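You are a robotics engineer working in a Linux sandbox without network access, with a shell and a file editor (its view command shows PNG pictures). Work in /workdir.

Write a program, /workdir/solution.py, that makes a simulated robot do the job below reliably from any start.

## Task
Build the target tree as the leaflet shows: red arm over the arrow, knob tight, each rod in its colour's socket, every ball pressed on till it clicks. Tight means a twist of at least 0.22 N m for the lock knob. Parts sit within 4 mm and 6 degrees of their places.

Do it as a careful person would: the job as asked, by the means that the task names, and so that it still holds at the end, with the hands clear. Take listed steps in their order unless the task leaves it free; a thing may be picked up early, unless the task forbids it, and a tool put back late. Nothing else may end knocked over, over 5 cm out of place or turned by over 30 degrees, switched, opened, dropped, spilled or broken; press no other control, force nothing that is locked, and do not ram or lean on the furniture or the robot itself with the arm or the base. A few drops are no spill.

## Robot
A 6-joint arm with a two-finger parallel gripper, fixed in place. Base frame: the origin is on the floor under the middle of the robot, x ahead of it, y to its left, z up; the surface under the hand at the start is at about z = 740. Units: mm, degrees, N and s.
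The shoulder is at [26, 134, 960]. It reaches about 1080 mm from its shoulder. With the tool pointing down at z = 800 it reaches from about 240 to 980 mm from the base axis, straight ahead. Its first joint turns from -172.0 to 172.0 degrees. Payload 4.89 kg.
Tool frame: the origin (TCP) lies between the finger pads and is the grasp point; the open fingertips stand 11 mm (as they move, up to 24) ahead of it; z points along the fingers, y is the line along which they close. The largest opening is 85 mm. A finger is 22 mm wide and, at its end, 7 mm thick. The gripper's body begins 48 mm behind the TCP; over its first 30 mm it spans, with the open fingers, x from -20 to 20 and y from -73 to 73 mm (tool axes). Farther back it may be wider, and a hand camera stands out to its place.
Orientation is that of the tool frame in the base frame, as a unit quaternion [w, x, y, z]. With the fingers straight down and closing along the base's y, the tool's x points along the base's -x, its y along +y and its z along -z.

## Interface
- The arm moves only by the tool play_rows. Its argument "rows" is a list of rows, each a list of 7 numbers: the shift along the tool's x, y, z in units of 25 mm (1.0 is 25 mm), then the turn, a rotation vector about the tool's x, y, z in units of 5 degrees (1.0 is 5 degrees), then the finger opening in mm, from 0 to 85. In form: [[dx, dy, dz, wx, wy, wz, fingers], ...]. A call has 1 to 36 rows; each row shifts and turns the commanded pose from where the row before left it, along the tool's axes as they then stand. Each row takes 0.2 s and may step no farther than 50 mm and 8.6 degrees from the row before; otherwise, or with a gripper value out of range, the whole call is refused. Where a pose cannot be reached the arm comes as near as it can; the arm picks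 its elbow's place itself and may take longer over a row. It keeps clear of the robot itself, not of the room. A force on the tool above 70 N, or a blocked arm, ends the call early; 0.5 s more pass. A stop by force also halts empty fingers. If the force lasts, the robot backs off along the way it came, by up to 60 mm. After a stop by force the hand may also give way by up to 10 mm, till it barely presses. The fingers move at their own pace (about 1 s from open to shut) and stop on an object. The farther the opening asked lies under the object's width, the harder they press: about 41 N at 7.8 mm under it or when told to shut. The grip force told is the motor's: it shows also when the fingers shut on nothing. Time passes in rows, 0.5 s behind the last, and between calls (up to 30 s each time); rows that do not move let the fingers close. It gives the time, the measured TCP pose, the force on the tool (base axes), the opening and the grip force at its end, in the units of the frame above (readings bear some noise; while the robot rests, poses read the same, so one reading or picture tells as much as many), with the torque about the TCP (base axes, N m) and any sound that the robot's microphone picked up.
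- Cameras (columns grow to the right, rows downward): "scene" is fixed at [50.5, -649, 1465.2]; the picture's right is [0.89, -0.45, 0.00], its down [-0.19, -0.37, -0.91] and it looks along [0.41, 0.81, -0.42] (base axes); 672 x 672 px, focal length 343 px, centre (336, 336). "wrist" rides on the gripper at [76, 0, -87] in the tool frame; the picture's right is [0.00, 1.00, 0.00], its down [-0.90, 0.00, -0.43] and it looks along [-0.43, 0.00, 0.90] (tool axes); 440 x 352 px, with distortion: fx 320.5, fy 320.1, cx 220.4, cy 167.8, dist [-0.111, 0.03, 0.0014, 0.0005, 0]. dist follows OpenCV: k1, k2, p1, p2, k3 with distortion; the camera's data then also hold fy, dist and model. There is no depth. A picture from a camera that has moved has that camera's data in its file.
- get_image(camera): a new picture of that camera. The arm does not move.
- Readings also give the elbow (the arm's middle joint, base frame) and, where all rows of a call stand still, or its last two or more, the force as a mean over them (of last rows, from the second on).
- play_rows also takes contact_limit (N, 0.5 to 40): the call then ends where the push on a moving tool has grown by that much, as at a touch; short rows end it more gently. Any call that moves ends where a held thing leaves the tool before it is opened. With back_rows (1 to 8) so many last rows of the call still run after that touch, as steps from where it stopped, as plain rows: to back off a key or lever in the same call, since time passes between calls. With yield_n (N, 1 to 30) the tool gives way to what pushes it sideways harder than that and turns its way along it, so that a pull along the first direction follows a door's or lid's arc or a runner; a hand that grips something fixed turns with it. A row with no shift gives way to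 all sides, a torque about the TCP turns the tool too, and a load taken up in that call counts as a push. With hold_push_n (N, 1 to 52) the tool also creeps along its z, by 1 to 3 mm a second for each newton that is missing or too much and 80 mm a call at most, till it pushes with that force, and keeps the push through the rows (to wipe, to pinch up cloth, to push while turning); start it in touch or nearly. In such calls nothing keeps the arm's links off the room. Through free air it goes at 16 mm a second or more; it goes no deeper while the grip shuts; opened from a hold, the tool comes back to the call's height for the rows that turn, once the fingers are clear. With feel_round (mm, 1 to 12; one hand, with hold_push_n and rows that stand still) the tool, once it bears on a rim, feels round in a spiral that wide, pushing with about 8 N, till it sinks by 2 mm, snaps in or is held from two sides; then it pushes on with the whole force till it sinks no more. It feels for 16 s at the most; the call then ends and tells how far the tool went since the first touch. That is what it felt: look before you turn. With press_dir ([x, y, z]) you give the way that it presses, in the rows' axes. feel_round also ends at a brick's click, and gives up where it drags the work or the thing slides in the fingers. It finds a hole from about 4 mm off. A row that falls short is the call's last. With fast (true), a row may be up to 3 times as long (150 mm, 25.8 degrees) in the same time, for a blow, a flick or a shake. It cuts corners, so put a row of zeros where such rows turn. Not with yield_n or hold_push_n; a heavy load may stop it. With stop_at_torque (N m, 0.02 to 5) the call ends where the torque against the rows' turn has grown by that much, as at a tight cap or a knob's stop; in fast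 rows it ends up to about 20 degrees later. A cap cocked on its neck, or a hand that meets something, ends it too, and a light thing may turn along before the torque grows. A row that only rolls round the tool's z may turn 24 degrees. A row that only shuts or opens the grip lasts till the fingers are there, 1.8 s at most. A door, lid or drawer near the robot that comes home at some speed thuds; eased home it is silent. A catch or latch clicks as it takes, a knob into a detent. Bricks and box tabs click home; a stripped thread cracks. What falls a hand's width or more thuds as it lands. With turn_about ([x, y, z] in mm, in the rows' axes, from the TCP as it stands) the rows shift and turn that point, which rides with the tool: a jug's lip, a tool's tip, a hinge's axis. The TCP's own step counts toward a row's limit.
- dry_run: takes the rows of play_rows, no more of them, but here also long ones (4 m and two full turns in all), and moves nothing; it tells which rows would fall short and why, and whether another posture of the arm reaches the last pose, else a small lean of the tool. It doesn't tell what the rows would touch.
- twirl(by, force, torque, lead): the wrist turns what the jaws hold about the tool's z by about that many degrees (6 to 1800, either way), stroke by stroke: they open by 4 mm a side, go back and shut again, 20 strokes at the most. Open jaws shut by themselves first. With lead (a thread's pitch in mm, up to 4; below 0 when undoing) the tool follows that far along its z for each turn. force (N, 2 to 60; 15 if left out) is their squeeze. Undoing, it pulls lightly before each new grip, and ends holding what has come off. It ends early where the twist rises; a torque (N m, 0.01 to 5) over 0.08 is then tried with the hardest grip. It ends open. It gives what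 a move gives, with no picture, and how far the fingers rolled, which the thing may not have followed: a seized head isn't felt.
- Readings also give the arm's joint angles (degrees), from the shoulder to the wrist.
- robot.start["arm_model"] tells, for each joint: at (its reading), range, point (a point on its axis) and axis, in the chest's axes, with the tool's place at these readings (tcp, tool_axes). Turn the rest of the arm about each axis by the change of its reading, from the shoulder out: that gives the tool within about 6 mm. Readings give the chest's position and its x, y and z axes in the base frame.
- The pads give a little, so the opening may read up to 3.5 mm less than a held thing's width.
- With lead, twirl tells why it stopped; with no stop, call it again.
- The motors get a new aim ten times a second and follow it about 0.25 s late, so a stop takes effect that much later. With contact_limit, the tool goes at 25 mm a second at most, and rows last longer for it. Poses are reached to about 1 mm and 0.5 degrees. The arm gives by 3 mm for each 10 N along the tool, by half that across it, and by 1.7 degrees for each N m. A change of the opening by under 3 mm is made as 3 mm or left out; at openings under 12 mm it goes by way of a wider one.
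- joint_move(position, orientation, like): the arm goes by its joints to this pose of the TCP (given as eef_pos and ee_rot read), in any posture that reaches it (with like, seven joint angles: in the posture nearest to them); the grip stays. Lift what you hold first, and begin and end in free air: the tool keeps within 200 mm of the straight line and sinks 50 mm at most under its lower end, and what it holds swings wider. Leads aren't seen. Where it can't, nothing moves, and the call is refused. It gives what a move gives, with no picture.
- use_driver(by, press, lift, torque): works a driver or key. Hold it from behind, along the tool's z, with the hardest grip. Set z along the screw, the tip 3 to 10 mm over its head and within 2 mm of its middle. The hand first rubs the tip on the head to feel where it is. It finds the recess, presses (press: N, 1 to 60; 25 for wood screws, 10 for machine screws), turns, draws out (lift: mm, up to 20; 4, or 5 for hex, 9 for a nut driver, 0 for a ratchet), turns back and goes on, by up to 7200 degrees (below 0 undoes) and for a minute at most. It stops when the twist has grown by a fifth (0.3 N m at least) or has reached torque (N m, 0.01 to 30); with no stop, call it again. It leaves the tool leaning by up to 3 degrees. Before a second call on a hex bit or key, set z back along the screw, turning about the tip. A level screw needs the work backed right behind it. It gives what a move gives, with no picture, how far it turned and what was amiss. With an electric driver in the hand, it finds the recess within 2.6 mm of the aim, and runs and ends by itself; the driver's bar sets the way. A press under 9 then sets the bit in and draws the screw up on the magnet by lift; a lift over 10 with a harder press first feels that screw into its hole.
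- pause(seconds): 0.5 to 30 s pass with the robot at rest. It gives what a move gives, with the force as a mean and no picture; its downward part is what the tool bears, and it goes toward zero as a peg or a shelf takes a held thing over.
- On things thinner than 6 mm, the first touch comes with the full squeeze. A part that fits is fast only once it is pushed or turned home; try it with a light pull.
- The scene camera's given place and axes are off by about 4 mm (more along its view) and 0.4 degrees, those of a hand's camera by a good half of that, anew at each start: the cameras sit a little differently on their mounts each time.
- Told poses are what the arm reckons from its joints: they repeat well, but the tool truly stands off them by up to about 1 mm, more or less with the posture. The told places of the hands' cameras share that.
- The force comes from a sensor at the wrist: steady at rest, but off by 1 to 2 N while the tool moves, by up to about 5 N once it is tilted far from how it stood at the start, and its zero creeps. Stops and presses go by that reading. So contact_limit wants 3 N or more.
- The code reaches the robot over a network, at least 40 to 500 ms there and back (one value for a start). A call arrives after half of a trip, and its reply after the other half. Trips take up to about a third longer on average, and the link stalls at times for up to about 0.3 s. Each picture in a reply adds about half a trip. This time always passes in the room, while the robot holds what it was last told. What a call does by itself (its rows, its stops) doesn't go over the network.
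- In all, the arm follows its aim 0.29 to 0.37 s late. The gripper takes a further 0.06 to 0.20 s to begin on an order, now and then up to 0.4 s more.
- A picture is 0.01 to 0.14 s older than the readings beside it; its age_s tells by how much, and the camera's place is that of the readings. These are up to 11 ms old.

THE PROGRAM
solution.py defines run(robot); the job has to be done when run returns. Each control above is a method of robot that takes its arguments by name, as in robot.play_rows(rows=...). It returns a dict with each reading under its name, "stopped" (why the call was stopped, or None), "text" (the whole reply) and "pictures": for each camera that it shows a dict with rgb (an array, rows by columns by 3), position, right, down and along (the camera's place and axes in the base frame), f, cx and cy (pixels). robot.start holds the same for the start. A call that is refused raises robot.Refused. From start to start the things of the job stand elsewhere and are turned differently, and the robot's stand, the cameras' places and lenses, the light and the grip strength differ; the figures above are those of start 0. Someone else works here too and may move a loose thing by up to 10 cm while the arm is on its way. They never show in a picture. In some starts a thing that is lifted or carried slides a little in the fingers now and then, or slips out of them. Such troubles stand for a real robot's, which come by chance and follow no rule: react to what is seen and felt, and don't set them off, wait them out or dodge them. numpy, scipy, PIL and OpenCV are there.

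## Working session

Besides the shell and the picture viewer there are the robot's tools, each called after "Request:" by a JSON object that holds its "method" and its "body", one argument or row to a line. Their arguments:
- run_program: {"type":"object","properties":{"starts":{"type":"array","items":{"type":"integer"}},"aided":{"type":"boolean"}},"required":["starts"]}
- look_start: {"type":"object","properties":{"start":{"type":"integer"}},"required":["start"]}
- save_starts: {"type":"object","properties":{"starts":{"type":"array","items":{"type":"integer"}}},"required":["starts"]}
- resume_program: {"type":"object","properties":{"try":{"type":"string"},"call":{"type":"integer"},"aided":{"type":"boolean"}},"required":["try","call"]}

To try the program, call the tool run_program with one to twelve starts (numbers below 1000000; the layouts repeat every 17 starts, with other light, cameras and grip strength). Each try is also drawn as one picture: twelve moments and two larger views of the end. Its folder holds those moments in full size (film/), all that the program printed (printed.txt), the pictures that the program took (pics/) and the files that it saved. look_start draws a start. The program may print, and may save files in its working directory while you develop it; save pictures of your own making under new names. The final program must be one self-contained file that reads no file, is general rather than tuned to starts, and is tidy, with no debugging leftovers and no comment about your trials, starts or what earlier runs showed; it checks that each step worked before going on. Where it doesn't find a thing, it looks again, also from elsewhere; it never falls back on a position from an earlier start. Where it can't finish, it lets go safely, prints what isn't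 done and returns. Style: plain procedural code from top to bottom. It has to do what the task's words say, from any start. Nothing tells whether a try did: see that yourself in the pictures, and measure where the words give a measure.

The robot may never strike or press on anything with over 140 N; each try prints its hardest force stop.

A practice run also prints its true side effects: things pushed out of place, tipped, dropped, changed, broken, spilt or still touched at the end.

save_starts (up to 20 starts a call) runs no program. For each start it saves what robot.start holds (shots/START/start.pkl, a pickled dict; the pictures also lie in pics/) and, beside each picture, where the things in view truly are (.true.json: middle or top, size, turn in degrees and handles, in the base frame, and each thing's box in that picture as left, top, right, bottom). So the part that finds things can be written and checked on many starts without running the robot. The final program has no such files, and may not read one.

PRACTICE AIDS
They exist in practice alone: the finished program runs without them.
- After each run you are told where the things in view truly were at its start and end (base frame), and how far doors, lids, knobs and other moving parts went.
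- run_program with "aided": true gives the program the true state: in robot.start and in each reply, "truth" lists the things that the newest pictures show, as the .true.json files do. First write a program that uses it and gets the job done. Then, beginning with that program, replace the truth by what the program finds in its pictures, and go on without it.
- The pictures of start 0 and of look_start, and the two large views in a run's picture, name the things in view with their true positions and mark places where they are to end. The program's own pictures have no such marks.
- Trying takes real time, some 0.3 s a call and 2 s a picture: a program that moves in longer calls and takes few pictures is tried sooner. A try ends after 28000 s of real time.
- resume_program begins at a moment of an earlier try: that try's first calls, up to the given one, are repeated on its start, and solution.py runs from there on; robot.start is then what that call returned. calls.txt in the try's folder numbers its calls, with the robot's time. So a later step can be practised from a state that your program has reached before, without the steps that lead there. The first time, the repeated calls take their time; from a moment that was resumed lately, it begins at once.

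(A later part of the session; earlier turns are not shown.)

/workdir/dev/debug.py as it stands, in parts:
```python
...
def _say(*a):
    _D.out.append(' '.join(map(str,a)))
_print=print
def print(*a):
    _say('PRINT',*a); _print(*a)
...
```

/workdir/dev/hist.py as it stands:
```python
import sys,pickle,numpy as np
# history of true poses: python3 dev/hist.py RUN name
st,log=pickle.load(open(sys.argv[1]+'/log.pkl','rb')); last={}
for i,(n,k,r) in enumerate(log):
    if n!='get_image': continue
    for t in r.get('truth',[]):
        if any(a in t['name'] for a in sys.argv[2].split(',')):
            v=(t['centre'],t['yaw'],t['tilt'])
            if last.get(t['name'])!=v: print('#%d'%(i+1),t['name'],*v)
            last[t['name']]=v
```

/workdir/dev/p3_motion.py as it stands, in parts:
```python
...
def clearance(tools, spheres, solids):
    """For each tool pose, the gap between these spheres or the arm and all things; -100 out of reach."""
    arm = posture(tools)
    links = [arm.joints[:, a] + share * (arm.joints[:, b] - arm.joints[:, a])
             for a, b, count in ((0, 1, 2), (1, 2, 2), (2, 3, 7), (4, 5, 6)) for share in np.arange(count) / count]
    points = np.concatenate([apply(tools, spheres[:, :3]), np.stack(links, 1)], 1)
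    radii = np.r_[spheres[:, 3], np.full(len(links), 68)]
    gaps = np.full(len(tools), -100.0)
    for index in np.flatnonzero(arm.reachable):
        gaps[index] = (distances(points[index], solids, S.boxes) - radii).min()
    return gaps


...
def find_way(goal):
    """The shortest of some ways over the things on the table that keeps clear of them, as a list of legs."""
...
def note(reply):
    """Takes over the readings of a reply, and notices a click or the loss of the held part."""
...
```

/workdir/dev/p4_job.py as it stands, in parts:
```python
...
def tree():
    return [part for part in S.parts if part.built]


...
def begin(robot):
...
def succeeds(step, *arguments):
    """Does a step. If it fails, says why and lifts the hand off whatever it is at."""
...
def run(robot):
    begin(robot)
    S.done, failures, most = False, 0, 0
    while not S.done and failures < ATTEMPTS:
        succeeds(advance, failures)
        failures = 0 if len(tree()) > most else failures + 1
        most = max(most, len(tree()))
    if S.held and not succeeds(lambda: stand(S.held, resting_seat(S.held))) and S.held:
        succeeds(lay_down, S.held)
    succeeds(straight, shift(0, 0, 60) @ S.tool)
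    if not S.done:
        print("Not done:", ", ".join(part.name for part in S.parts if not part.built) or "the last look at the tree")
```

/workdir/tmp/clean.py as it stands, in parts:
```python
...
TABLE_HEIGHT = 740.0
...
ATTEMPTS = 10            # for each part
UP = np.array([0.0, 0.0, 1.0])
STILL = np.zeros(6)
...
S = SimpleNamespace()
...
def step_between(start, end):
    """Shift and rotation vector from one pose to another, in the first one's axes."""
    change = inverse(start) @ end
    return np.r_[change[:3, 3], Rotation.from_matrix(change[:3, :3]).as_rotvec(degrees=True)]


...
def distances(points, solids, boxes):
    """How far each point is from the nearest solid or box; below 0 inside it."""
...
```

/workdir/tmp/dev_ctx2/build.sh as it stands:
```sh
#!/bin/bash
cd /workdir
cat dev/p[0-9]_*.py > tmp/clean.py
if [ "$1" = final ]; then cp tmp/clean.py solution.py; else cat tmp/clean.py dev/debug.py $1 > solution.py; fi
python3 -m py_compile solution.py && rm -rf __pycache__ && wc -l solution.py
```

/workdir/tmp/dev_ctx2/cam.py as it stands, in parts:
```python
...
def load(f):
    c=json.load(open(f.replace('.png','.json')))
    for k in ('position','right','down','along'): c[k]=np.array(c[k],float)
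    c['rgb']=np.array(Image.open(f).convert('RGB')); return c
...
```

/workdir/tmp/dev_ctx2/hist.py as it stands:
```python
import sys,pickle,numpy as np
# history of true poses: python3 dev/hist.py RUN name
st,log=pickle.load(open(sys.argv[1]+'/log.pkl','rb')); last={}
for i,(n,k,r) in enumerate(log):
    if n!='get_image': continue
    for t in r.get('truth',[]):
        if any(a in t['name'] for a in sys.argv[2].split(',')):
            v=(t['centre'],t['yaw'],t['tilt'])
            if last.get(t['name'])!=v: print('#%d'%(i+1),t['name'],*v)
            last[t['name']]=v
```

```bash
cd /workdir && sed -n 48,112p runs/015_start24/debug.txt | cut -c1-230; python3 - <<'E'
import pickle
st,log=pickle.load(open('runs/015_start24/log.pkl','rb'))
for i,(n,k,r) in enumerate(log[:90]):
    if n=='get_image': print(i+1,[(t['name'][:12],t['centre']) for t in r['truth'] if 'ball holder' in t['name'] or 'large' in t['name']])
E
```

```text
  #47 straight 6  t 119.9 [623.7, 484.3, 881.1] F [-0.1, 0.1, 0.0] o 42.4  
    fit #48 follow_carrier hub 0.85/424 [ 0.2 -1.   0.3  0.   0.  -0.2] err[ 0.3 -1.1 -0.2] tilt 0.0/0 yaw 0.2
    fit #48 in_place hub 0.87/348 [-0.  -0.1  0.2  0.  -0.  -0. ] err[ 0.4 -1.  -0.1] tilt 0.0/0 yaw 0.2
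PLAN_GRASP lock knob
    plan_grasp 0.1s ('lean -0 h21 bite 10 o44', 'roll 16 tilt 0', 'seat')
PICK lock knob
  #49 travel 24  t 126.7 [539.6, 558.8, 860.0] F [0.0, -0.1, 0.1] o 42.4  
    fit #50 grip lock knob 0.91/116 [ 1.   0.3  0.   0.  -0.  -0. ] err[-0.5 -0.6  0. ] tilt 0.0/0
  #51 straight 1  t 129.2 [540.6, 557.9, 851.8] F [-0.2, 0.2, 0.3] o 45.1  
  #52 straight 4 {'contact_limit': 8} t 133.3 [540.0, 558.5, 774.2] F [-0.4, 0.2, 0.6] o 45.1  
    fit #53 grip lock knob 0.87/231 [ 0.2  0.   0.   0.  -0.  -0. ] err[-0.2 -0.6  0. ] tilt 0.0/0
  #54 straight 1 {'contact_limit': 8} t 135.2 [540.8, 557.9, 774.2] F [-0.6, 0.1, 0.6] o 45.1  
  #55 set_fingers 1  t 137.1 [540.8, 557.8, 774.3] F [-0.5, 0.1, 0.6] o 27.5  mean force: [-0.49, 0.11, 0.44]
    fit #56 follow_held lock knob 0.78/92 [-0.  -0.  -0.1 -0.1  0.1 -0. ] err[-0.  -1.1  0.1] tilt 0.1/0
  #57 straight 5 {'contact_limit': 12} t 140.3 [540.9, 558.2, 813.9] F [-0.6, -0.3, -0.9] o 27.5  
MOUNT lock knob
  #58 travel 22  t 145.8 [625.1, 484.8, 896.8] F [-0.7, 0.6, -0.7] o 27.5 seat[-0.4  0.  45.3] 
    fit #59 follow_held lock knob 0.69/93 [-0.1 -0.2 -0.5 -0.  -0.1  0. ] err[ 0.  -0.9 -0. ] tilt 0.4/0
    fit #59 follow_carrier hub 0.88/375 [ 0.   0.4  0.2  0.   0.  -0. ] err[ 0.  -1.2 -0.3] tilt 0.0/0 yaw 0.1
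  #60 straight 2 {'contact_limit': 8} t 149.5 [624.0, 484.4, 866.8] F [-0.2, 0.1, 0.2] o 27.5 seat[-0.3  0.5 15.8] 
    fit #61 follow_held lock knob 0.71/95 [-0.  -0.3 -0.3 -0.1 -0.2  0. ] err[ 0.1 -0.2 -0.2] tilt 0.3/0
    fit #61 follow_carrier hub 0.90/316 [ 0.  -0.2  0.1  0.   0.  -0. ] err[ 0.2 -1.1 -0.4] tilt 0.0/0 yaw 0.1
  #62 straight 10 {'contact_limit': 4} t 153.0 [624.1, 484.9, 858.7] F [-0.4, 0.3, 1.1] o 27.5 seat[0.1 0.1 7.5] stopped in row 6: CONTACT
  #63 tighten 34 {'hold_push_n': 6, 'stop_at_torque': 0.3} t 160.8 [624.4, 484.8, 857.4] F [-2.0, -3.1, 4.5] o 27.5 seat[-0.1  0.8  6.2] 
  #64 press 6 {'hold_push_n': 1.5} t 163.1 [624.3, 484.8, 857.4] F [-1.4, -3.1, 0.6] o 27.5 seat[-0.2  0.9  6.2] mean force: [-1.59, -2.82, 1.47]
  #65 set_fingers 1  t 164.5 [624.2, 485.0, 856.3] F [-0.4, 0.4, 0.3] o 38.0  mean force: [-0.63, -0.27, 0.35]
  #66 straight 1  t 165.7 [624.6, 485.9, 857.4] F [-0.1, 0.2, -0.2] o 38.4  
  #67 mount 0 {'by': 1440, 'force': 15, 'lead': 1.25, 'torque': 0.3} t 228.7 [624.4, 484.8, 854.3] F [-0.3, 0.0, 0.2] o 41.2  mean force: [-0.25, 0.19, 0.16] | fingers rolled: 890.0 | strokes: 6
  #68 mount 0 {'by': 1440, 'force': 15, 'lead': 1.25, 'torque': 0.3} t 291.7 [624.7, 485.2, 852.8] F [-0.1, 0.1, 0.0] o 41.2  mean force: [-0.01, 0.17, 0.09] | fingers rolled: 900.0 | strokes: 6
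  #69 mount 0 {'by': 1440, 'force': 15, 'lead': 1.25, 'torque': 0.3} t 316.8 [624.7, 485.0, 853.0] F [-0.4, 0.7, 0.0] o 41.6  mean force: [-0.26, 0.52, -0.31] | fingers rolled: 105.0 | strokes: 3 | stopped: the twist at the wrist 
  #70 straight 6  t 319.1 [624.2, 484.8, 913.3] F [-0.2, -0.2, 0.0] o 41.6  
    fit #71 follow_carrier hub 0.85/552 [-0.5  0.5 -0.   0.  -0.   0.1] err[ 0.  -1.8 -0.5] tilt 0.0/0 yaw 0.1
    fit #71 in_place lock knob 0.89/110 [-0.  -0.1  0.5 -0.   0.   0. ] err[-0.6 -1.3  0.5] tilt 0.0/0
PLAN_GRASP large ball
    plan_grasp 0.1s ('lean -0 h24 bite 20 o50', 'roll -42 tilt 0', 'seat')
PICK large ball
  #72 travel 14  t 323.8 [692.5, 316.2, 851.7] F [-0.4, -0.2, 0.6] o 50.4  
    fit #73 grip large ball 0.88/64 [ 1.   0.1  0.  -0.   0.   0. ] err[-0.8 -1.1 -0.5] tilt 0.0/0
  #74 straight 1  t 325.6 [692.8, 317.3, 844.6] F [-0.5, 0.1, 0.6] o 50.4  
  #75 straight 4 {'contact_limit': 8} t 329.7 [693.3, 317.2, 767.1] F [-0.6, 0.5, 0.4] o 50.4  
    fit #76 grip large ball 0.90/129 [ 0.1  0.1  0.  -0.   0.   0. ] err[-0.7 -1.1 -0.5] tilt 0.0/0
  #77 straight 1 {'contact_limit': 8} t 331.6 [693.4, 317.2, 767.4] F [-0.4, 0.6, 0.3] o 50.4  
  #78 set_fingers 1  t 333.4 [693.2, 317.4, 767.6] F [-1.3, 1.5, 1.0] o 33.2  mean force: [-0.91, 0.89, 0.96]
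    fit #79 follow_held large ball 0.79/61 [ 0.1 -0.3  0.3 -0.  -0.  -0. ] err[ 0.2 -1.1 -0.8] tilt 0.0/0
  #80 straight 5 {'contact_limit': 12} t 336.7 [693.8, 316.7, 807.6] F [-0.5, -0.2, -0.3] o 33.2  
MOUNT large ball
  #81 travel 9  t 339.6 [624.3, 484.9, 927.7] F [-0.5, -0.1, 0.4] o 33.2 seat[-0.1  0.5 42.8] 
    fit #82 follow_held large ball 0.88/72 [ 0.1 -0.2  0.4 -0.  -0.2 -0. ] err[ 0.  -0.5 -0.8] tilt 0.1/0
    fit #82 follow_carrier hub 0.85/561 [ 0.1  0.1 -0.1 -0.  -0.  -0.1] err[-0.2 -1.8 -0.6] tilt 0.0/0 yaw 0.1
  #83 straight 2 {'contact_limit': 8} t 342.5 [624.3, 485.3, 898.6] F [-0.9, 0.2, 0.1] o 33.2 seat[ 0.4 -0.1 13.6] 
    fit #84 follow_held large ball 0.86/71 [-0.1 -0.1 -0.3  0.  -0.4 -0. ] err[ 0.1 -0.9 -0.2] tilt 0.6/1
    fit #84 follow_carrier hub 0.81/418 [ 0.  -0.3  0.  -0.  -0.   0.1] err[ 0.1 -1.6 -0.5] tilt 0.0/0 yaw 0.2
  #85 straight 10 {'contact_limit': 4} t 345.5 [624.7, 485.3, 889.9] F [0.6, 0.1, -0.6] o 33.2 seat[ 0.  -0.2  5.6] stopped in row 7: CONTACT
  #86 press 6 {'hold_push_n': 6} t 347.8 [624.8, 485.5, 885.7] F [-1.2, -0.3, 6.1] o 33.2 seat[ 0.2 -0.4  1.4] mean force: [-0.86, -0.1, 4.16]
  #87 press 8 {'hold_push_n': 12} t 350.4 [624.9, 485.5, 885.6] F [-2.6, -1.3, 11.8] o 33.2 seat[ 0.1 -0.5  1.3] mean force: [-2.52, -1.08, 11.02]
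  #88 press 8 {'hold_push_n': 18} t 353.0 [625.0, 485.5, 885.4] F [-4.1, -2.0, 17.1] o 33.2 seat[ 0.1 -0.7  1.1] mean force: [-3.84, -2.0, 16.82]
  #89 press 8 {'hold_push_n': 26} t 355.6 [624.8, 485.2, 884.3] F [-6.9, -3.8, 25.0] o 33.2 seat[-0.  -0.4  0. ] mean force: [-6.16, -3.85, 24.27] | heard: snap
  #90 press 6 {'hold_push_n': 1.5} t 357.9 [624.8, 485.2, 884.3] F [-0.8, -0.1, 0.8] o 33.2 seat[ 0.  -0.3  0. ] mean force: [-2.14, -0.86, 5.02]
  #91 set_fingers 1  t 359.3 [625.0, 485.2, 883.5] F [-0.5, 0.1, 0.6] o 44.3  mean force: [-0.57, 0.09, 0.6]
  #92 straight 6  t 361.5 [624.9, 485.5, 943.8] F [-0.8, -0.3, 0.1] o 44.3  
    fit #93 follow_carrier hub 0.90/520 [-0.  -0.   0.1 -0.  -0.  -0.1] err[ 0.1 -1.6 -0.4] tilt 0.0/0 yaw 0.1
    fit #93 in_place large ball 1.00/64 [-0.   0.   0.2 -0.  -0.   0. ] err[-0.6 -1.2 -0.3] tilt 0.0/0
PLAN_GRASP green rod
    plan_grasp 0.3s ('lean -10 h77 bite 12 o30', 'roll -5 tilt 10', 'seat')
PICK green rod
3 [('large target', [694.0, 318.0, 761.0])]
5 [('large target', [694.0, 318.0, 761.0])]
7 [('large target', [694.0, 318.0, 761.0]), ('ball holder', [693.0, 226.0, 745.0])]
9 [('large target', [694.0, 318.0, 761.0]), ('ball holder', [693.0, 226.0, 745.0])]
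11 [('large target', [694.0, 318.0, 761.0]), ('ball holder', [693.0, 226.0, 745.0])]
13 [('large target', [694.0, 318.0, 761.0]), ('ball holder', [693.0, 226.0, 745.0])]
15 [('large target', [694.0, 318.0, 761.0])]
17 [('large target', [694.0, 318.0, 761.0])]
19 [('large target', [694.0, 318.0, 761.0])]
21 [('large target', [694.0, 318.0, 761.0])]
23 [('large target', [694.0, 318.0, 761.0])]
25 [('large target', [694.0, 318.0, 761.0]), ('ball holder', [693.0, 226.0, 745.0])]
27 [('large target', [694.0, 318.0, 761.0]), ('ball holder', [693.0, 226.0, 745.0])]
29 [('large target', [694.0, 318.0, 761.0]), ('ball holder', [693.0, 226.0, 745.0])]
31 [('large target', [694.0, 318.0, 761.0])]
34 [('large target', [694.0, 318.0, 761.0]), ('ball holder', [693.0, 226.0, 745.0])]
37 [('large target', [694.0, 318.0, 761.0]), ('ball holder', [693.0, 226.0, 745.0])]
40 [('large target', [694.0, 318.0, 761.0]), ('ball holder', [693.0, 226.0, 745.0])]
42 [('large target', [694.0, 318.0, 761.0]), ('ball holder', [693.0, 226.0, 745.0])]
48 [('large target', [694.0, 318.0, 761.0]), ('ball holder', [693.0, 226.0, 745.0])]
50 [('large target', [694.0, 318.0, 761.0]), ('ball holder', [693.0, 226.0, 745.0])]
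53 [('large target', [694.0, 318.0, 761.0]), ('ball holder', [693.0, 226.0, 745.0])]
56 [('large target', [694.0, 318.0, 761.0]), ('ball holder', [693.0, 226.0, 745.0])]
59 [('large target', [694.0, 318.0, 761.0]), ('ball holder', [693.0, 226.0, 745.0])]
61 [('large target', [694.0, 318.0, 761.0]), ('ball holder', [693.0, 226.0, 745.0])]
71 [('large target', [694.0, 318.0, 761.0]), ('ball holder', [693.0, 226.0, 745.0])]
73 [('large target', [694.0, 318.0, 761.0]), ('ball holder', [693.0, 226.0, 745.0])]
76 [('large target', [694.0, 318.0, 761.0]), ('ball holder', [693.0, 226.0, 745.0])]
79 [('large target', [693.0, 318.0, 761.0]), ('ball holder', [694.0, 225.0, 745.0])]
82 [('large target', [624.0, 485.0, 921.0]), ('ball holder', [695.0, 224.0, 745.0])]
84 [('large target', [624.0, 486.0, 892.0]), ('ball holder', [695.0, 224.0, 745.0])]
```

```bash
cd /workdir && grep -n "#17[5-9]\|#18[0-9]\|#19[0-6]" runs/014_start20/debug.txt | cut -c1-250; python3 dev/hist.py runs/014_start20 "orange" | tail; echo; grep -n -B8 -A3 "SLID" runs/015_start19/debug.txt | cut -c1-220;  grep -n -B4 -A3 "SLID" runs/015_start21/debug.txt | cut -c1-220; grep -n -B6 -A2 "PRINT" runs/015_start21/debug.txt | cut -c1-220
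```

```text
223:    fit #175 follow_held orange rod 0.60/121 [-0.1 -0.5 -0.1 -0.5  0.   1. ] err[ 0.3  0.5 -0.5] tilt 27.8/28
224:    fit #175 follow_held orange rod 0.59/121 [ 0.6 -0.5 -1.2 -0.6 -0.8  1.1] err[-0.5 -0.3  0.2] tilt 28.1/28
225:    fit #175 follow_tree hub 0.74/470 [-0.1  0.   0.2  0.  -0.   0.1] err[-0.7  0.5 -0.3] tilt 0.0/0 yaw -0.5
226:  #176 straight 16 {'contact_limit': 4} t 490.0 [473.7, 411.7, 863.7] F [1.8, 1.0, 1.1] o 14.0 seat[ 0.3  0.3 18. ] stopped in row 7: CONTACT
227:  #177 press 6 {'hold_push_n': 6} t 491.9 [473.2, 414.1, 858.6] F [1.4, 1.1, 1.9] o 14.0 seat[ 0.5  0.1 12.3] mean force: [1.19, 0.97, 1.63]
228:  #178 press 6 {'hold_push_n': 8} t 493.8 [473.2, 417.6, 852.0] F [1.1, 2.1, 1.1] o 14.0 seat[0.5 0.6 4.9] mean force: [0.94, 1.55, 2.07]
230:  #179 straight 7 {'contact_limit': 15} t 496.5 [471.5, 407.3, 899.4] F [2.2, 0.3, 0.1] o 14.0 seat[-12.7  -2.3  51.5] 
232:  #180 travel 13  t 499.9 [227.1, 635.3, 1079.6] F [0.3, 0.3, -0.3] o 14.0  
233:  #182 travel 7  t 503.1 [383.4, 479.5, 1080.3] F [0.4, 0.7, -0.5] o 14.0  
234:  #184 travel 7  t 505.5 [542.9, 322.7, 1080.4] F [0.0, 0.8, -0.1] o 14.0  
235:  #186 travel 7  t 507.3 [659.3, 210.9, 1080.2] F [0.4, 0.4, -0.1] o 0.0  heard: thud | stopped in row 5: the held thing left the tool; the commanded pose is now the measured one
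237:  #187 straight 7 {'contact_limit': 15} t 509.9 [658.8, 211.5, 1129.7] F [0.5, 0.5, -0.2] o 0.0  
239:  #188 travel 17  t 515.0 [255.0, 663.1, 1082.1] F [0.3, -0.1, -0.1] o 85.0  
240:  #190 travel 9  t 517.9 [465.9, 455.2, 1080.6] F [-0.1, 0.9, 0.0] o 85.0  
241:  #192 travel 9  t 520.8 [677.3, 249.4, 1079.3] F [-0.1, 1.3, -0.5] o 85.0  
242:  #194 travel 9  t 524.4 [868.9, 43.2, 1081.7] F [0.5, 0.8, -0.3] o 85.0  
243:  #196 travel 3  t 525.9 [862.1, 96.2, 1079.7] F [0.5, 0.2, -0.5] o 85.0  
#3 orange target rod [930.0, 251.0, 793.0] -40.0 0
#170 orange target rod [930.0, 251.0, 793.0] -40.0 1
#173 orange target rod [474.0, 398.0, 888.0] -19.0 28
#175 orange target rod [476.0, 412.0, 864.0] -19.0 28
#181 orange target rod [227.0, 635.0, 1070.0] 25.0 9
#183 orange target rod [383.0, 479.0, 1070.0] 26.0 10
#185 orange target rod [543.0, 323.0, 1070.0] 25.0 10
#189 orange target rod [651.0, 261.0, 751.0] -89.0 82

32-    fit #34 grip hub 0.76/687 [-0.1  0.2  0.  -0.  -0.  -0.1] err[-0.4 -0.3 -0.5] tilt 0.0/0 yaw 0.4
33-  #35 straight 1 {'contact_limit': 8} t 78.9 [328.5, 443.1, 777.1] F [-0.5, -0.2, -0.1] o 48.4  
34-  #36 set_fingers 1  t 80.3 [328.4, 443.1, 777.2] F [0.2, 0.3, 0.0] o 31.1  mean force: [-0.41, -0.18, 0.09]
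35-    fit #37 follow_held hub 0.78/271 [-0.1  0.4 -0.2  0.1 -0.1 -0.2] err[-0.  -0.4 -0.3] tilt 0.1/0 yaw 0.5
36-  #38 straight 4 {'contact_limit': 12} t 83.1 [328.5, 443.4, 816.8] F [0.1, 0.0, -3.0] o 31.1  
37-MOUNT hub
38-  #39 travel 25  t 89.1 [524.7, 376.8, 898.8] F [-0.6, 0.5, -2.7] o 30.8 seat[ 0.1  0.1 76.8] 
39-    fit #40 follow_held hub 0.24/270 [ 0.  -0.8  0.1 -0.1 -0.7 -1.1] err[ 0.4 -1.8  4.9] tilt 0.5/0 yaw -3.3
40:    SLID [-0.1  0.4  5.2  0.   0.  -4.3] err[ 0.9 -0.9 -0.1] tilt 0.2/0 yaw -0.1
41-    fit #40 follow_carrier foot 0.71/125 [-0.   0.1 -0.   0.   0.   0. ] err[ 0.2 -0.3 -0.5] tilt 0.0/0 yaw 0.9
42-  #41 straight 2 {'contact_limit': 8} t 92.7 [525.0, 376.7, 875.2] F [-0.2, 0.4, -2.2] o 30.8 seat[ 0.2 -0.6 47.8] 
43-    fit #42 follow_held hub 0.84/276 [ 0.3 -0.1  0.   0.  -0.1 -0. ] err[ 0.4 -0.9  0.3] tilt 0.3/1 yaw 0.0
391-    fit #300 grip ball for the green rod 0.86/138 [-0.2 -0.  -0.   0.  -0.   0. ] err[-0.6 -0.  -0. ] tilt 0.0/0
392-  #301 straight 1 {'contact_limit': 8} t 716.4 [1063.5, 146.4, 768.8] F [0.9, 0.9, 1.1] o 40.8  
393-  #302 set_fingers 1  t 718.1 [1063.5, 146.4, 768.9] F [0.9, 1.0, 1.0] o 24.4  mean force: [0.8, 0.91, 1.08]
394-    fit #303 follow_held ball for the green rod 0.71/69 [ 0.   0.3  0.  -0.   0.2  0. ] err[-0.6  0.4 -0. ] tilt 0.2/0
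395:    SLID [0.1 0.3 0.3 0.  0.3 0.3] err[-0.6  0.4 -0.4] tilt 0.4/0
396-  #304 straight 4 {'contact_limit': 12} t 721.5 [1063.7, 146.6, 807.9] F [0.7, 1.6, 0.6] o 24.4  
397-MOUNT ball for the green rod
398-  #305 travel 22  t 727.1 [369.1, 320.9, 962.0] F [1.7, 2.7, 1.5] o 24.4 seat[-0.   2.3 42.9] 
363-PICK ball for the green rod
364-  #270 travel 13  t 657.0 [1011.8, 224.7, 853.7] F [-0.6, 1.4, 1.3] o 40.8  
365-    fit #271 grip ball for the green rod 0.98/62 [-0.9 -0.6  0.  -0.   0.  -0. ] err[-0.4  0.4  0. ] tilt 0.0/0
366-  #272 straight 1  t 658.6 [1011.5, 224.9, 845.9] F [0.3, 1.0, 1.6] o 40.8  
367-  #273 straight 4 {'contact_limit': 8} t 662.6 [1011.3, 224.6, 768.7] F [0.2, 1.5, 1.1] o 40.8  
368-    fit #274 grip ball for the green rod 0.46/134 [-0. -0.  0. -0. -0. -0.] err[-54.4  78.4   0. ] tilt 0.0/0
369:PRINT the ball for the green rod is not where it was seen
370-  #275 straight 5 {'contact_limit': 15} t 665.5 [1011.0, 224.4, 808.1] F [0.4, 0.6, 0.8] o 40.8  
371-SURVEY 
```

```bash
cd /workdir && python3 - <<'E'
f='dev/p4_job.py'; s=open(f).read()
s=s.replace("S.done, failures, most = False, 0, 0","S.done, failures, most = False, 0, len(tree())")
open(f,'w').write(s)
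f='dev/p3_motion.py'; s=open(f).read()
s=s.replace('''    gaps = np.full(len(tools), -100.0)
    for index in np.flatnonzero(arm.reachable):
        gaps[index] = (distances(points[index], solids, S.boxes) - radii).min()
''','''    over_table = (points[..., 2] - radii).min(1) - TABLE_HEIGHT
    gaps = np.where(arm.reachable, 2 * over_table - 1, -100)        # the table's place is known best
    for index in np.flatnonzero(gaps > 0):
        gaps[index] = min(gaps[index], (distances(points[index], solids, S.boxes[1:]) - radii).min())
''')
open(f,'w').write(s)
E
cat > dev/x_drop.py <<'E'


# ======== recovery test: lets go of parts on the way, once each
_rng=np.random.default_rng(); _dropped=set(); _P=dict(hub=0.25,knob=0.7,ball=0.55,rod=0.55); ATTEMPTS=5
_travel=travel
def travel(goal):
    p=S.held
    if p and p.name not in _dropped:
        _dropped.add(p.name)
        if _rng.random()<_P[p.kind]:
            steps,last=[],S.tool
            for leg in find_way(goal):
                for pose in leg: steps.append(step_between(last,pose)); last=pose
            k=min(int(_rng.random()*len(steps)),30); steps+=[STILL]*4
            rows=[[*map(float,np.asarray(s)/(25,25,25,5,5,5)),0.0 if i<k else p.widths[-1]+20.0] for i,s in enumerate(steps[:k+4])]
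            S.robot.play_rows(rows=rows); _say('DROP',p.name,k,len(steps)-4); _print('[drop]',p.name)
            note(S.robot.play_rows(rows=[[0,0,0,0,0,0,0.0]]))
    _travel(goal)
_advance=advance
def advance(failures):
    p=next((p for p in S.parts if not p.built),None)
    if failures==ATTEMPTS-1 and p is not None and p.kind in('rod','ball') and not S.held:
        _say('GIVEUP',p.name); _print('[GIVE UP]',p.name); _D.skip=True
        S.parts[:]=[q for q in S.parts if q is not p and (q is S.foot or q.seat.carrier is not p)]
        return
    _advance(failures)
def _run(robot):
    begin(robot); S.done, failures, most = False, 0, 1; _D.skip=False
    while not S.done and failures < ATTEMPTS:
        succeeds(advance, failures)
        failures = 0 if len(tree()) > most or _D.skip else failures + 1; _D.skip=False
        most = max(most, len(tree()))
E
dev/build.sh dev/x_drop.py; (OMP_NUM_THREADS=1 timeout 500 python3 dev/t_plan.py 0 | cut -c1-220)
```

```text
1471 solution.py
17 hu:0,b10,c0 lo:0,b10,c1 la:-0,b20,c0 gr:-10,b12,c0 bl:0,b12,c0 or:-0,b12,c0 ye:0,b12,c0 re:-0,b12,c0 ba:-0,b15,c0 ba:0,b15,c0 ba:-0,b15,c0 ba:0,b15,c0 ba:-20,b15,c0 4s
18 hu:-0,b10,c0 lo:0,b10,c1 la:-0,b20,c0 gr:-30,b12,c0 bl:0,b12,c0 or:-10,b12,c0 ye:0,b12,c0 re:-0,b12,c0 ba:0,b15,c0 ba:0,b15,c0 ba:-10,b15,c0 ba:0,b15,c0 ba:-40,b15,c0 6s
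19 hu:0,b10,c0 lo:0,b10,c1 la:-0,b20,c0 gr:0,b12,c0 bl:0,b12,c0 or:0,b12,c0 ye:0,b12,c0 re:0,b12,c0 ba:-0,b15,c0 ba:0,b15,c0 ba:-0,b15,c0 ba:0,b15,c0 ba:-10,b15,c0 5s
20 hu:0,b10,c0 lo:0,b10,c1 la:0,b20,c0 gr:0,b12,c0 bl:-10,b12,c0 or:-10,b12,c0 ye:0,b12,c0 re:0,b12,c0 ba:0,b15,c0 ba:0,b15,c0 ba:0,b15,c0 ba:-10,b15,c0 ba:-40,b14,c0 5s
21 hu:0,b10,c0 lo:0,b10,c1 la:-0,b20,c0 gr:0,b12,c0 bl:0,b12,c0 or:0,b12,c0 ye:0,b12,c0 re:0,b12,c0 ba:0,b15,c0 ba:0,b15,c0 ba:-20,b15,c0 ba:-20,b15,c0 ba:0,b15,c0 4s
22 hu:-0,b10,c0 lo:0,b10,c1 la:0,b20,c0 gr:0,b12,c0 bl:-0,b12,c0 or:0,b12,c0 ye:0,b12,c0 re:0,b12,c0 ba:0,b15,c0 ba:-0,b15,c0 ba:-0,b15,c0 ba:0,b15,c0 ba:-10,b15,c0 4s
23 hu:0,b10,c0 lo:-0,b10,c1 la:0,b20,c0 gr:-10,b12,c0 bl:0,b12,c0 or:0,b12,c0 ye:-10,b12,c0 re:-0,b12,c0 ba:-10,b15,c0 ba:-10,b15,c0 ba:0,b15,c0 ba:0,b15,c0 ba:-20,b15,c0 5s
24 hu:-0,b10,c0 lo:-0,b10,c1 la:0,b20,c0 gr:-10,b12,c0 bl:-0,b12,c0 or:-20,b12,c0 ye:0,b12,c0 re:0,b12,c0 ba:-20,b15,c0 ba:0,b15,c0 ba:-30,b15,c0 ba:-0,b15,c0 ba:-10,b15,c0 6s
25 hu:0,b10,c0 lo:0,b10,c1 la:0,b20,c0 gr:-10,b12,c0 bl:-0,b12,c0 or:0,b12,c0 ye:0,b12,c0 re:-0,b12,c0 ba:0,b15,c0 ba:-10,b15,c0 ba:0,b15,c0 ba:-0,b15,c0 ba:-20,b15,c0 4s
26 hu:0,b10,c0 lo:0,b10,c1 la:-0,b20,c0 gr:0,b12,c0 bl:0,b12,c0 or:0,b12,c0 ye:0,b12,c0 re:0,b12,c0 ba:0,b15,c0 ba:0,b15,c0 ba:-10,b15,c0 ba:0,b15,c0 ba:-30,b15,c0 5s
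28 hu:-0,b10,c0 lo:0,b10,c1 la:0,b20,c0 gr:0,b12,c0 bl:0,b12,c0 or:0,b12,c0 ye:0,b12,c0 re:0,b12,c0 ba:0,b15,c0 ba:0,b15,c0 ba:-0,b15,c0 ba:0,b15,c0 ba:-30,b15,c0 4s
29 hu:-0,b10,c0 lo:-0,b10,c1 la:-10,b20,c0 gr:0,b12,c0 bl:-20,b12,c0 or:0,b12,c0 ye:0,b12,c0 re:0,b12,c0 ba:0,b15,c0 ba:0,b15,c0 ba:0,b15,c0 ba:-30,b15,c0 ba:0,b15,c0 5s
31 hu:-0,b10,c0 lo:-0,b10,c1 la:-40,b16,c0 gr:0,b12,c0 bl:-30,b12,c0 or:0,b12,c0 ye:0,b12,c0 re:0,b12,c0 ba:0,b15,c0 ba:-0,b15,c0 ba:0,b15,c0 ba:-40,b15,c0 ba:0,b15,c0 7s
32 hu:-0,b10,c0 lo:0,b10,c1 la:-0,b20,c0 gr:0,b12,c0 bl:-20,b12,c0 or:0,b12,c0 ye:0,b12,c0 re:-10,b12,c0 ba:-20,b15,c0 ba:0,b15,c0 ba:-0,b15,c0 ba:-30,b15,c0 ba:-20,b15,c0 6s
33 hu:0,b10,c0 lo:0,b10,c1 la:0,b20,c0 gr:0,b12,c0 bl:0,b12,c0 or:0,b12,c0 ye:0,b12,c0 re:0,b12,c0 ba:0,b15,c0 ba:0,b15,c0 ba:0,b15,c0 ba:-0,b15,c0 ba:-0,b15,c0 4s
```

Request:
{"method": "run_program", "body": {
  "starts": [25,26,27,28,29,30],
  "aided": true
}}

```text
start 25: the program ran to its end; ended at 1660 s after 768 calls; force stops 0; side effects: none; picture: runs/016_start25/film.png
truly, at the start (base frame, mm): target tree foot middle [534.0, 497.0, 784.0], turned -49.0 degrees; five-arm hub middle [347.0, 640.0, 757.0], turned -169.0 degrees; red target rod middle [735.0, 340.0, 778.0], turned -48.0 degrees; blue target rod middle [826.0, 240.0, 800.0], turned -48.0 degrees; yellow target rod middle [705.0, 373.0, 785.0], turned -48.0 degrees; green target rod middle [765.0, 306.0, 808.0], turned -48.0 degrees; orange target rod middle [795.0, 273.0, 793.0], turned -48.0 degrees; lock knob middle [497.0, 613.0, 764.0], turned -88.0 degrees; target ball middle [800.0, 124.0, 756.0], turned -125.0 degrees; target ball middle [519.0, 343.0, 756.0], turned 74.0 degrees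; target ball middle [692.0, 97.0, 756.0], turned 126.0 degrees; target ball middle [421.0, 411.0, 756.0], turned 159.0 degrees; large target ball middle [689.0, 468.0, 761.0], turned -142.0 degrees
truly, at the end (base frame, mm): target tree foot middle [534.0, 497.0, 784.0], turned -49.0 degrees; five-arm hub middle [530.0, 493.0, 802.0], turned -49.0 degrees; red target rod middle [735.0, 340.0, 778.0], turned -49.0 degrees; blue target rod middle [560.0, 435.0, 846.0], turned -85.0 degrees; yellow target rod middle [633.0, 497.0, 747.0], turned -69.0 degrees; green target rod middle [549.0, 566.0, 853.0], turned -12.0 degrees; orange target rod middle [795.0, 272.0, 793.0], turned -48.0 degrees; lock knob middle [534.0, 497.0, 841.0], turned 1.0 degrees; target ball middle [800.0, 124.0, 756.0], turned -125.0 degrees; target ball middle [557.0, 600.0, 916.0], turned -164.0 degrees; target ball middle [476.0, 445.0, 751.0], turned -75.0 degrees; target ball middle [971.0, 466.0, 751.0], turned 1.0 degrees; target ball middle [573.0, 406.0, 903.0], turned 141.0 degrees; large target ball middle [534.0, 497.0, 878.0], turned -160.0 degrees; target tree leaflet middle [752.0, 667.0, 873.0], turned -37.0 degrees; ball holder middle [658.0, 262.0, 745.0], turned -45.0 degrees
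the hub did not go home
[drop] lock knob
the lock knob slipped out of the fingers
[drop] large ball
the large ball slipped out of the fingers
the fingers did not get the large ball properly
the large ball cannot be gripped where it is
[drop] blue rod
the blue rod slipped out of the fingers
the orange rod is not where it was seen
the orange rod is not where it was seen
the orange rod is not where it was seen
the orange rod is not where it was seen
[GIVE UP] orange rod
the yellow rod is not where it was seen
the yellow rod is not where it was seen
the yellow rod is not where it was seen
[drop] yellow rod
the yellow rod slipped out of the fingers
[GIVE UP] yellow rod
the red rod is not where it was seen
the red rod is not where it was seen
the red rod is not where it was seen
the red rod is not where it was seen
[GIVE UP] red rod
[drop] ball for the blue rod
the ball for the blue rod slipped out of the fingers
[drop] ball for the green rod
the ball for the green rod slipped out of the fingers
built 7 of 13; sim 1660 s, real 1704 s, calls 768

start 26: the program ran to its end; ended at 348 s after 190 calls; force stops 0; side effects: tt knob on the floor; picture: runs/016_start26/film.png
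truly, at the start (base frame, mm): target tree foot middle [571.0, 364.0, 784.0], turned 148.0 degrees; five-arm hub middle [504.0, 551.0, 757.0], turned -52.0 degrees; red target rod middle [821.0, 298.0, 778.0], turned -41.0 degrees; blue target rod middle [924.0, 210.0, 800.0], turned -41.0 degrees; yellow target rod middle [787.0, 327.0, 785.0], turned -41.0 degrees; green target rod middle [855.0, 269.0, 808.0], turned -41.0 degrees; orange target rod middle [889.0, 239.0, 793.0], turned -41.0 degrees; lock knob middle [438.0, 448.0, 764.0], turned 64.0 degrees; target ball middle [662.0, 421.0, 756.0], turned 91.0 degrees; target ball middle [847.0, 118.0, 756.0], turned -68.0 degrees; target ball middle [657.0, 298.0, 756.0], turned 24.0 degrees; target ball middle [695.0, 486.0, 756.0], turned 140.0 degrees; target ball middle [596.0, 229.0, 756.0], turned -46.0 degrees; large target ball middle [844.0, 7.0, 761.0], turned 142.0 degrees
truly, at the end (base frame, mm): target tree foot middle [571.0, 364.0, 784.0], turned 148.0 degrees; five-arm hub middle [574.0, 368.0, 802.0], turned 147.0 degrees; red target rod middle [821.0, 298.0, 778.0], turned -41.0 degrees; green target rod middle [855.0, 269.0, 808.0], turned -41.0 degrees; lock knob middle [336.0, 152.0, 14.0], turned -30.0 degrees; target ball middle [662.0, 421.0, 756.0], turned 91.0 degrees; target ball middle [847.0, 118.0, 756.0], turned -68.0 degrees; target ball middle [657.0, 298.0, 756.0], turned 24.0 degrees; target ball middle [695.0, 486.0, 756.0], turned 140.0 degrees; target ball middle [596.0, 229.0, 756.0], turned -46.0 degrees; large target ball middle [844.0, 7.0, 761.0], turned 142.0 degrees; ball holder middle [728.0, 191.0, 745.0], turned -45.0 degrees; rod holder middle [855.0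, 269.0, 752.0], turned -41.0 degrees; target tree leaflet middle [772.0, 669.0, 873.0], turned -51.0 degrees
[drop] lock knob
the lock knob slipped out of the fingers
the lock knob slipped out of the fingers
the lock knob is not to be seen
the lock knob is not to be seen
the lock knob is not to be seen
built 1 of 13; sim 348 s, real 340 s, calls 190

start 27: the program ran to its end; ended at 1527 s after 752 calls; force stops 0; side effects: none; picture: runs/016_start27/film.png
truly, at the start (base frame, mm): target tree foot middle [539.0, 332.0, 784.0], turned 134.0 degrees; five-arm hub middle [456.0, 524.0, 757.0], turned 151.0 degrees; red target rod middle [808.0, 330.0, 778.0], turned -41.0 degrees; blue target rod middle [910.0, 241.0, 800.0], turned -41.0 degrees; yellow target rod middle [774.0, 360.0, 785.0], turned -41.0 degrees; green target rod middle [842.0, 301.0, 808.0], turned -41.0 degrees; orange target rod middle [876.0, 271.0, 793.0], turned -41.0 degrees; lock knob middle [546.0, 463.0, 764.0], turned 22.0 degrees; target ball middle [749.0, 41.0, 756.0], turned 109.0 degrees; target ball middle [873.0, 106.0, 756.0], turned -19.0 degrees; target ball middle [1011.0, 229.0, 756.0], turned 48.0 degrees; target ball middle [607.0, 267.0, 756.0], turned 18.0 degrees; target ball middle [646.0, 293.0, 756.0], turned -43.0 degrees; large target ball middle [671.0, 381.0, 761.0], turned -53.0 degrees
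truly, at the end (base frame, mm): target tree foot middle [539.0, 332.0, 784.0], turned 134.0 degrees; five-arm hub middle [542.0, 335.0, 802.0], turned 133.0 degrees; red target rod middle [808.0, 330.0, 778.0], turned -41.0 degrees; blue target rod middle [511.0, 394.0, 846.0], turned 58.0 degrees; yellow target rod middle [479.0, 325.0, 833.0], turned -27.0 degrees; green target rod middle [525.0, 263.0, 853.0], turned -46.0 degrees; orange target rod middle [594.0, 301.0, 840.0], turned -54.0 degrees; lock knob middle [539.0, 332.0, 841.0], turned -15.0 degrees; target ball middle [616.0, 237.0, 751.0], turned 87.0 degrees; target ball middle [498.0, 422.0, 903.0], turned 30.0 degrees; target ball middle [518.0, 228.0, 916.0], turned 43.0 degrees; target ball middle [619.0, 287.0, 890.0], turned -78.0 degrees; target ball middle [455.0, 323.0, 877.0], turned -142.0 degrees; large target ball middle [539.0, 332.0, 878.0], turned 12.0 degrees; ball holder middle [728.0, 191.0, 745.0], turned -45.0 degrees; rod holder middle [842.0, 301.0, 752.0], turned -41.0 degrees
[drop] lock knob
the lock knob slipped out of the fingers
[drop] large ball
the large ball slipped out of the fingers
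[drop] blue rod
the blue rod slipped out of the fingers
the orange rod is not where it was seen
the orange rod is not where it was seen
the orange rod is not where it was seen
the red rod is not where it was seen
the red rod is not where it was seen
the red rod is not where it was seen
the red rod is not where it was seen
[GIVE UP] red rod
[drop] ball for the orange rod
the ball for the orange rod slipped out of the fingers
the hand touched something on its way to the ball for the orange rod
built 11 of 13; sim 1526 s, real 1612 s, calls 752

start 28: the program ran to its end; ended at 867 s after 376 calls; force stops 0; side effects: none; picture: runs/016_start28/film.png
truly, at the start (base frame, mm): target tree foot middle [543.0, 376.0, 784.0], turned 82.0 degrees; five-arm hub middle [416.0, 502.0, 757.0], turned -26.0 degrees; red target rod middle [818.0, 278.0, 778.0], turned -42.0 degrees; blue target rod middle [918.0, 187.0, 800.0], turned -42.0 degrees; yellow target rod middle [785.0, 308.0, 785.0], turned -42.0 degrees; green target rod middle [852.0, 248.0, 808.0], turned -42.0 degrees; orange target rod middle [885.0, 218.0, 793.0], turned -42.0 degrees; lock knob middle [531.0, 532.0, 764.0], turned 92.0 degrees; target ball middle [717.0, 377.0, 756.0], turned -134.0 degrees; target ball middle [610.0, 148.0, 756.0], turned 68.0 degrees; target ball middle [743.0, 47.0, 756.0], turned -52.0 degrees; target ball middle [876.0, 329.0, 756.0], turned 62.0 degrees; target ball middle [980.0, 404.0, 756.0], turned -105.0 degrees; large target ball middle [620.0, 273.0, 761.0], turned -56.0 degrees; ball holder middle [728.0, 191.0, 745.0], turned -45.0 degrees
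truly, at the end (base frame, mm): target tree foot middle [543.0, 376.0, 784.0], turned 82.0 degrees; five-arm hub middle [547.0, 375.0, 802.0], turned 83.0 degrees; red target rod middle [818.0, 278.0, 778.0], turned -42.0 degrees; blue target rod middle [918.0, 187.0, 800.0], turned -42.0 degrees; yellow target rod middle [785.0, 308.0, 785.0], turned -42.0 degrees; green target rod middle [852.0, 248.0, 808.0], turned -42.0 degrees; orange target rod middle [885.0, 218.0, 793.0], turned -42.0 degrees; target ball middle [717.0, 377.0, 756.0], turned -134.0 degrees; target ball middle [876.0, 329.0, 756.0], turned 62.0 degrees; target ball middle [980.0, 404.0, 756.0], turned -105.0 degrees; large target ball middle [448.0, 510.0, 758.0], turned -39.0 degrees; target tree leaflet middle [734.0, 663.0, 873.0], turned -53.0 degrees; ball holder middle [728.0, 191.0, 745.0], turned -45.0 degrees
[drop] lock knob
the lock knob slipped out of the fingers
[drop] large ball
the large ball slipped out of the fingers
the fingers did not get the large ball properly
[slid] large ball [-1.3  0.  -0.6 -0.   0.1 -0. ]
the large ball did not go home
the large ball did not go home
the large ball cannot be gripped where it is
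built 2 of 13; sim 867 s, real 937 s, calls 376

start 29: the program ran to its end; ended at 913 s after 400 calls; force stops 0; side effects: tt rod1 is still touched; picture: runs/016_start29/film.png
truly, at the start (base frame, mm): target tree foot middle [615.0, 466.0, 784.0], turned 62.0 degrees; five-arm hub middle [456.0, 380.0, 757.0], turned -89.0 degrees; red target rod middle [774.0, 329.0, 778.0], turned -45.0 degrees; blue target rod middle [870.0, 234.0, 800.0], turned -45.0 degrees; yellow target rod middle [742.0, 361.0, 785.0], turned -45.0 degrees; green target rod middle [806.0, 297.0, 808.0], turned -45.0 degrees; orange target rod middle [838.0, 265.0, 793.0], turned -45.0 degrees; lock knob middle [514.0, 275.0, 764.0], turned -32.0 degrees; target ball middle [787.0, 89.0, 756.0], turned -107.0 degrees; target ball middle [766.0, 253.0, 756.0], turned -142.0 degrees; target ball middle [812.0, 178.0, 756.0], turned -90.0 degrees; target ball middle [683.0, 112.0, 756.0], turned -127.0 degrees; target ball middle [578.0, 215.0, 756.0], turned -175.0 degrees; large target ball middle [949.0, 251.0, 761.0], turned 12.0 degrees; ball holder middle [693.0, 226.0, 745.0], turned -45.0 degrees
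truly, at the end (base frame, mm): target tree foot middle [615.0, 466.0, 784.0], turned 62.0 degrees; five-arm hub middle [619.0, 464.0, 802.0], turned 62.0 degrees; blue target rod middle [681.0, 528.0, 976.0], turned -170.0 degrees; yellow target rod middle [742.0, 361.0, 785.0], turned -45.0 degrees; green target rod middle [545.0, 456.0, 853.0], turned -20.0 degrees; orange target rod middle [838.0, 265.0, 793.0], turned -45.0 degrees; lock knob middle [615.0, 466.0, 841.0], turned 80.0 degrees; target ball middle [787.0, 89.0, 756.0], turned -107.0 degrees; target ball middle [766.0, 253.0, 756.0], turned -142.0 degrees; target ball middle [812.0, 178.0, 756.0], turned -90.0 degrees; target ball middle [683.0, 112.0, 756.0], turned -127.0 degrees; target ball middle [578.0, 215.0, 756.0], turned -175.0 degrees; large target ball middle [615.0, 466.0, 878.0], turned 104.0 degrees; target tree leaflet middle [836.0, 611.0, 873.0], turned -57.0 degrees; rod holder middle [806.0, 297.0, 752.0], turned -45.0 degrees; ball holder middle [693.0, 226.0, 745.0], turned -45.0 degrees
the hub is not where it was seen
the hub did not go home
[drop] lock knob
the lock knob slipped out of the fingers
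[drop] large ball
the large ball slipped out of the fingers
[drop] blue rod
the blue rod slipped out of the fingers
the blue rod cannot be gripped where it is
the tree is not where it was
the tree is not where it was
there is no room to set the blue rod down as it is held
built 4 of 13; sim 913 s, real 996 s, calls 400

start 30: the program ran to its end; ended at 330 s after 168 calls; force stops 0; side effects: none; picture: runs/016_start30/film.png
truly, at the start (base frame, mm): target tree foot middle [493.0, 399.0, 784.0], turned -139.0 degrees; five-arm hub middle [377.0, 564.0, 757.0], turned 121.0 degrees; red target rod middle [802.0, 312.0, 778.0], turned -47.0 degrees; blue target rod middle [895.0, 214.0, 800.0], turned -47.0 degrees; yellow target rod middle [771.0, 345.0, 785.0], turned -47.0 degrees; green target rod middle [833.0, 280.0, 808.0], turned -47.0 degrees; orange target rod middle [864.0, 247.0, 793.0], turned -47.0 degrees; lock knob middle [561.0, 575.0, 764.0], turned 107.0 degrees; target ball middle [556.0, 496.0, 756.0], turned 97.0 degrees; target ball middle [877.0, 89.0, 756.0], turned -38.0 degrees; target ball middle [928.0, 74.0, 756.0], turned -44.0 degrees; target ball middle [692.0, 313.0, 756.0], turned 71.0 degrees; target ball middle [729.0, 38.0, 756.0], turned 14.0 degrees; large target ball middle [629.0, 338.0, 761.0], turned -150.0 degrees; ball holder middle [728.0, 191.0, 745.0], turned -45.0 degrees; rod holder middle [833.0, 280.0, 752.0], turned -47.0 degrees
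truly, at the end (base frame, mm): target tree foot middle [493.0, 399.0, 784.0], turned -139.0 degrees; five-arm hub middle [490.0, 403.0, 802.0], turned -142.0 degrees; red target rod middle [802.0, 312.0, 778.0], turned -47.0 degrees; blue target rod middle [895.0, 214.0, 800.0], turned -47.0 degrees; yellow target rod middle [771.0, 345.0, 785.0], turned -47.0 degrees; green target rod middle [833.0, 280.0, 808.0], turned -47.0 degrees; orange target rod middle [864.0, 247.0, 793.0], turned -47.0 degrees; lock knob middle [520.0, 1160.0, 754.0], turned 67.0 degrees; target ball middle [556.0, 496.0, 756.0], turned 97.0 degrees; target ball middle [877.0, 89.0, 756.0], turned -38.0 degrees; target ball middle [928.0, 74.0, 756.0], turned -44.0 degrees; target ball middle [692.0, 313.0, 756.0], turned 71.0 degrees; target ball middle [729.0, 38.0, 756.0], turned 14.0 degrees; large target ball middle [629.0, 338.0, 761.0], turned -150.0 degrees
[drop] lock knob
the lock knob slipped out of the fingers
the lock knob cannot be gripped where it is
the lock knob is not to be seen
the lock knob cannot be gripped where it is
the lock knob cannot be gripped where it is
built 1 of 13; sim 330 s, real 348 s, calls 168
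```

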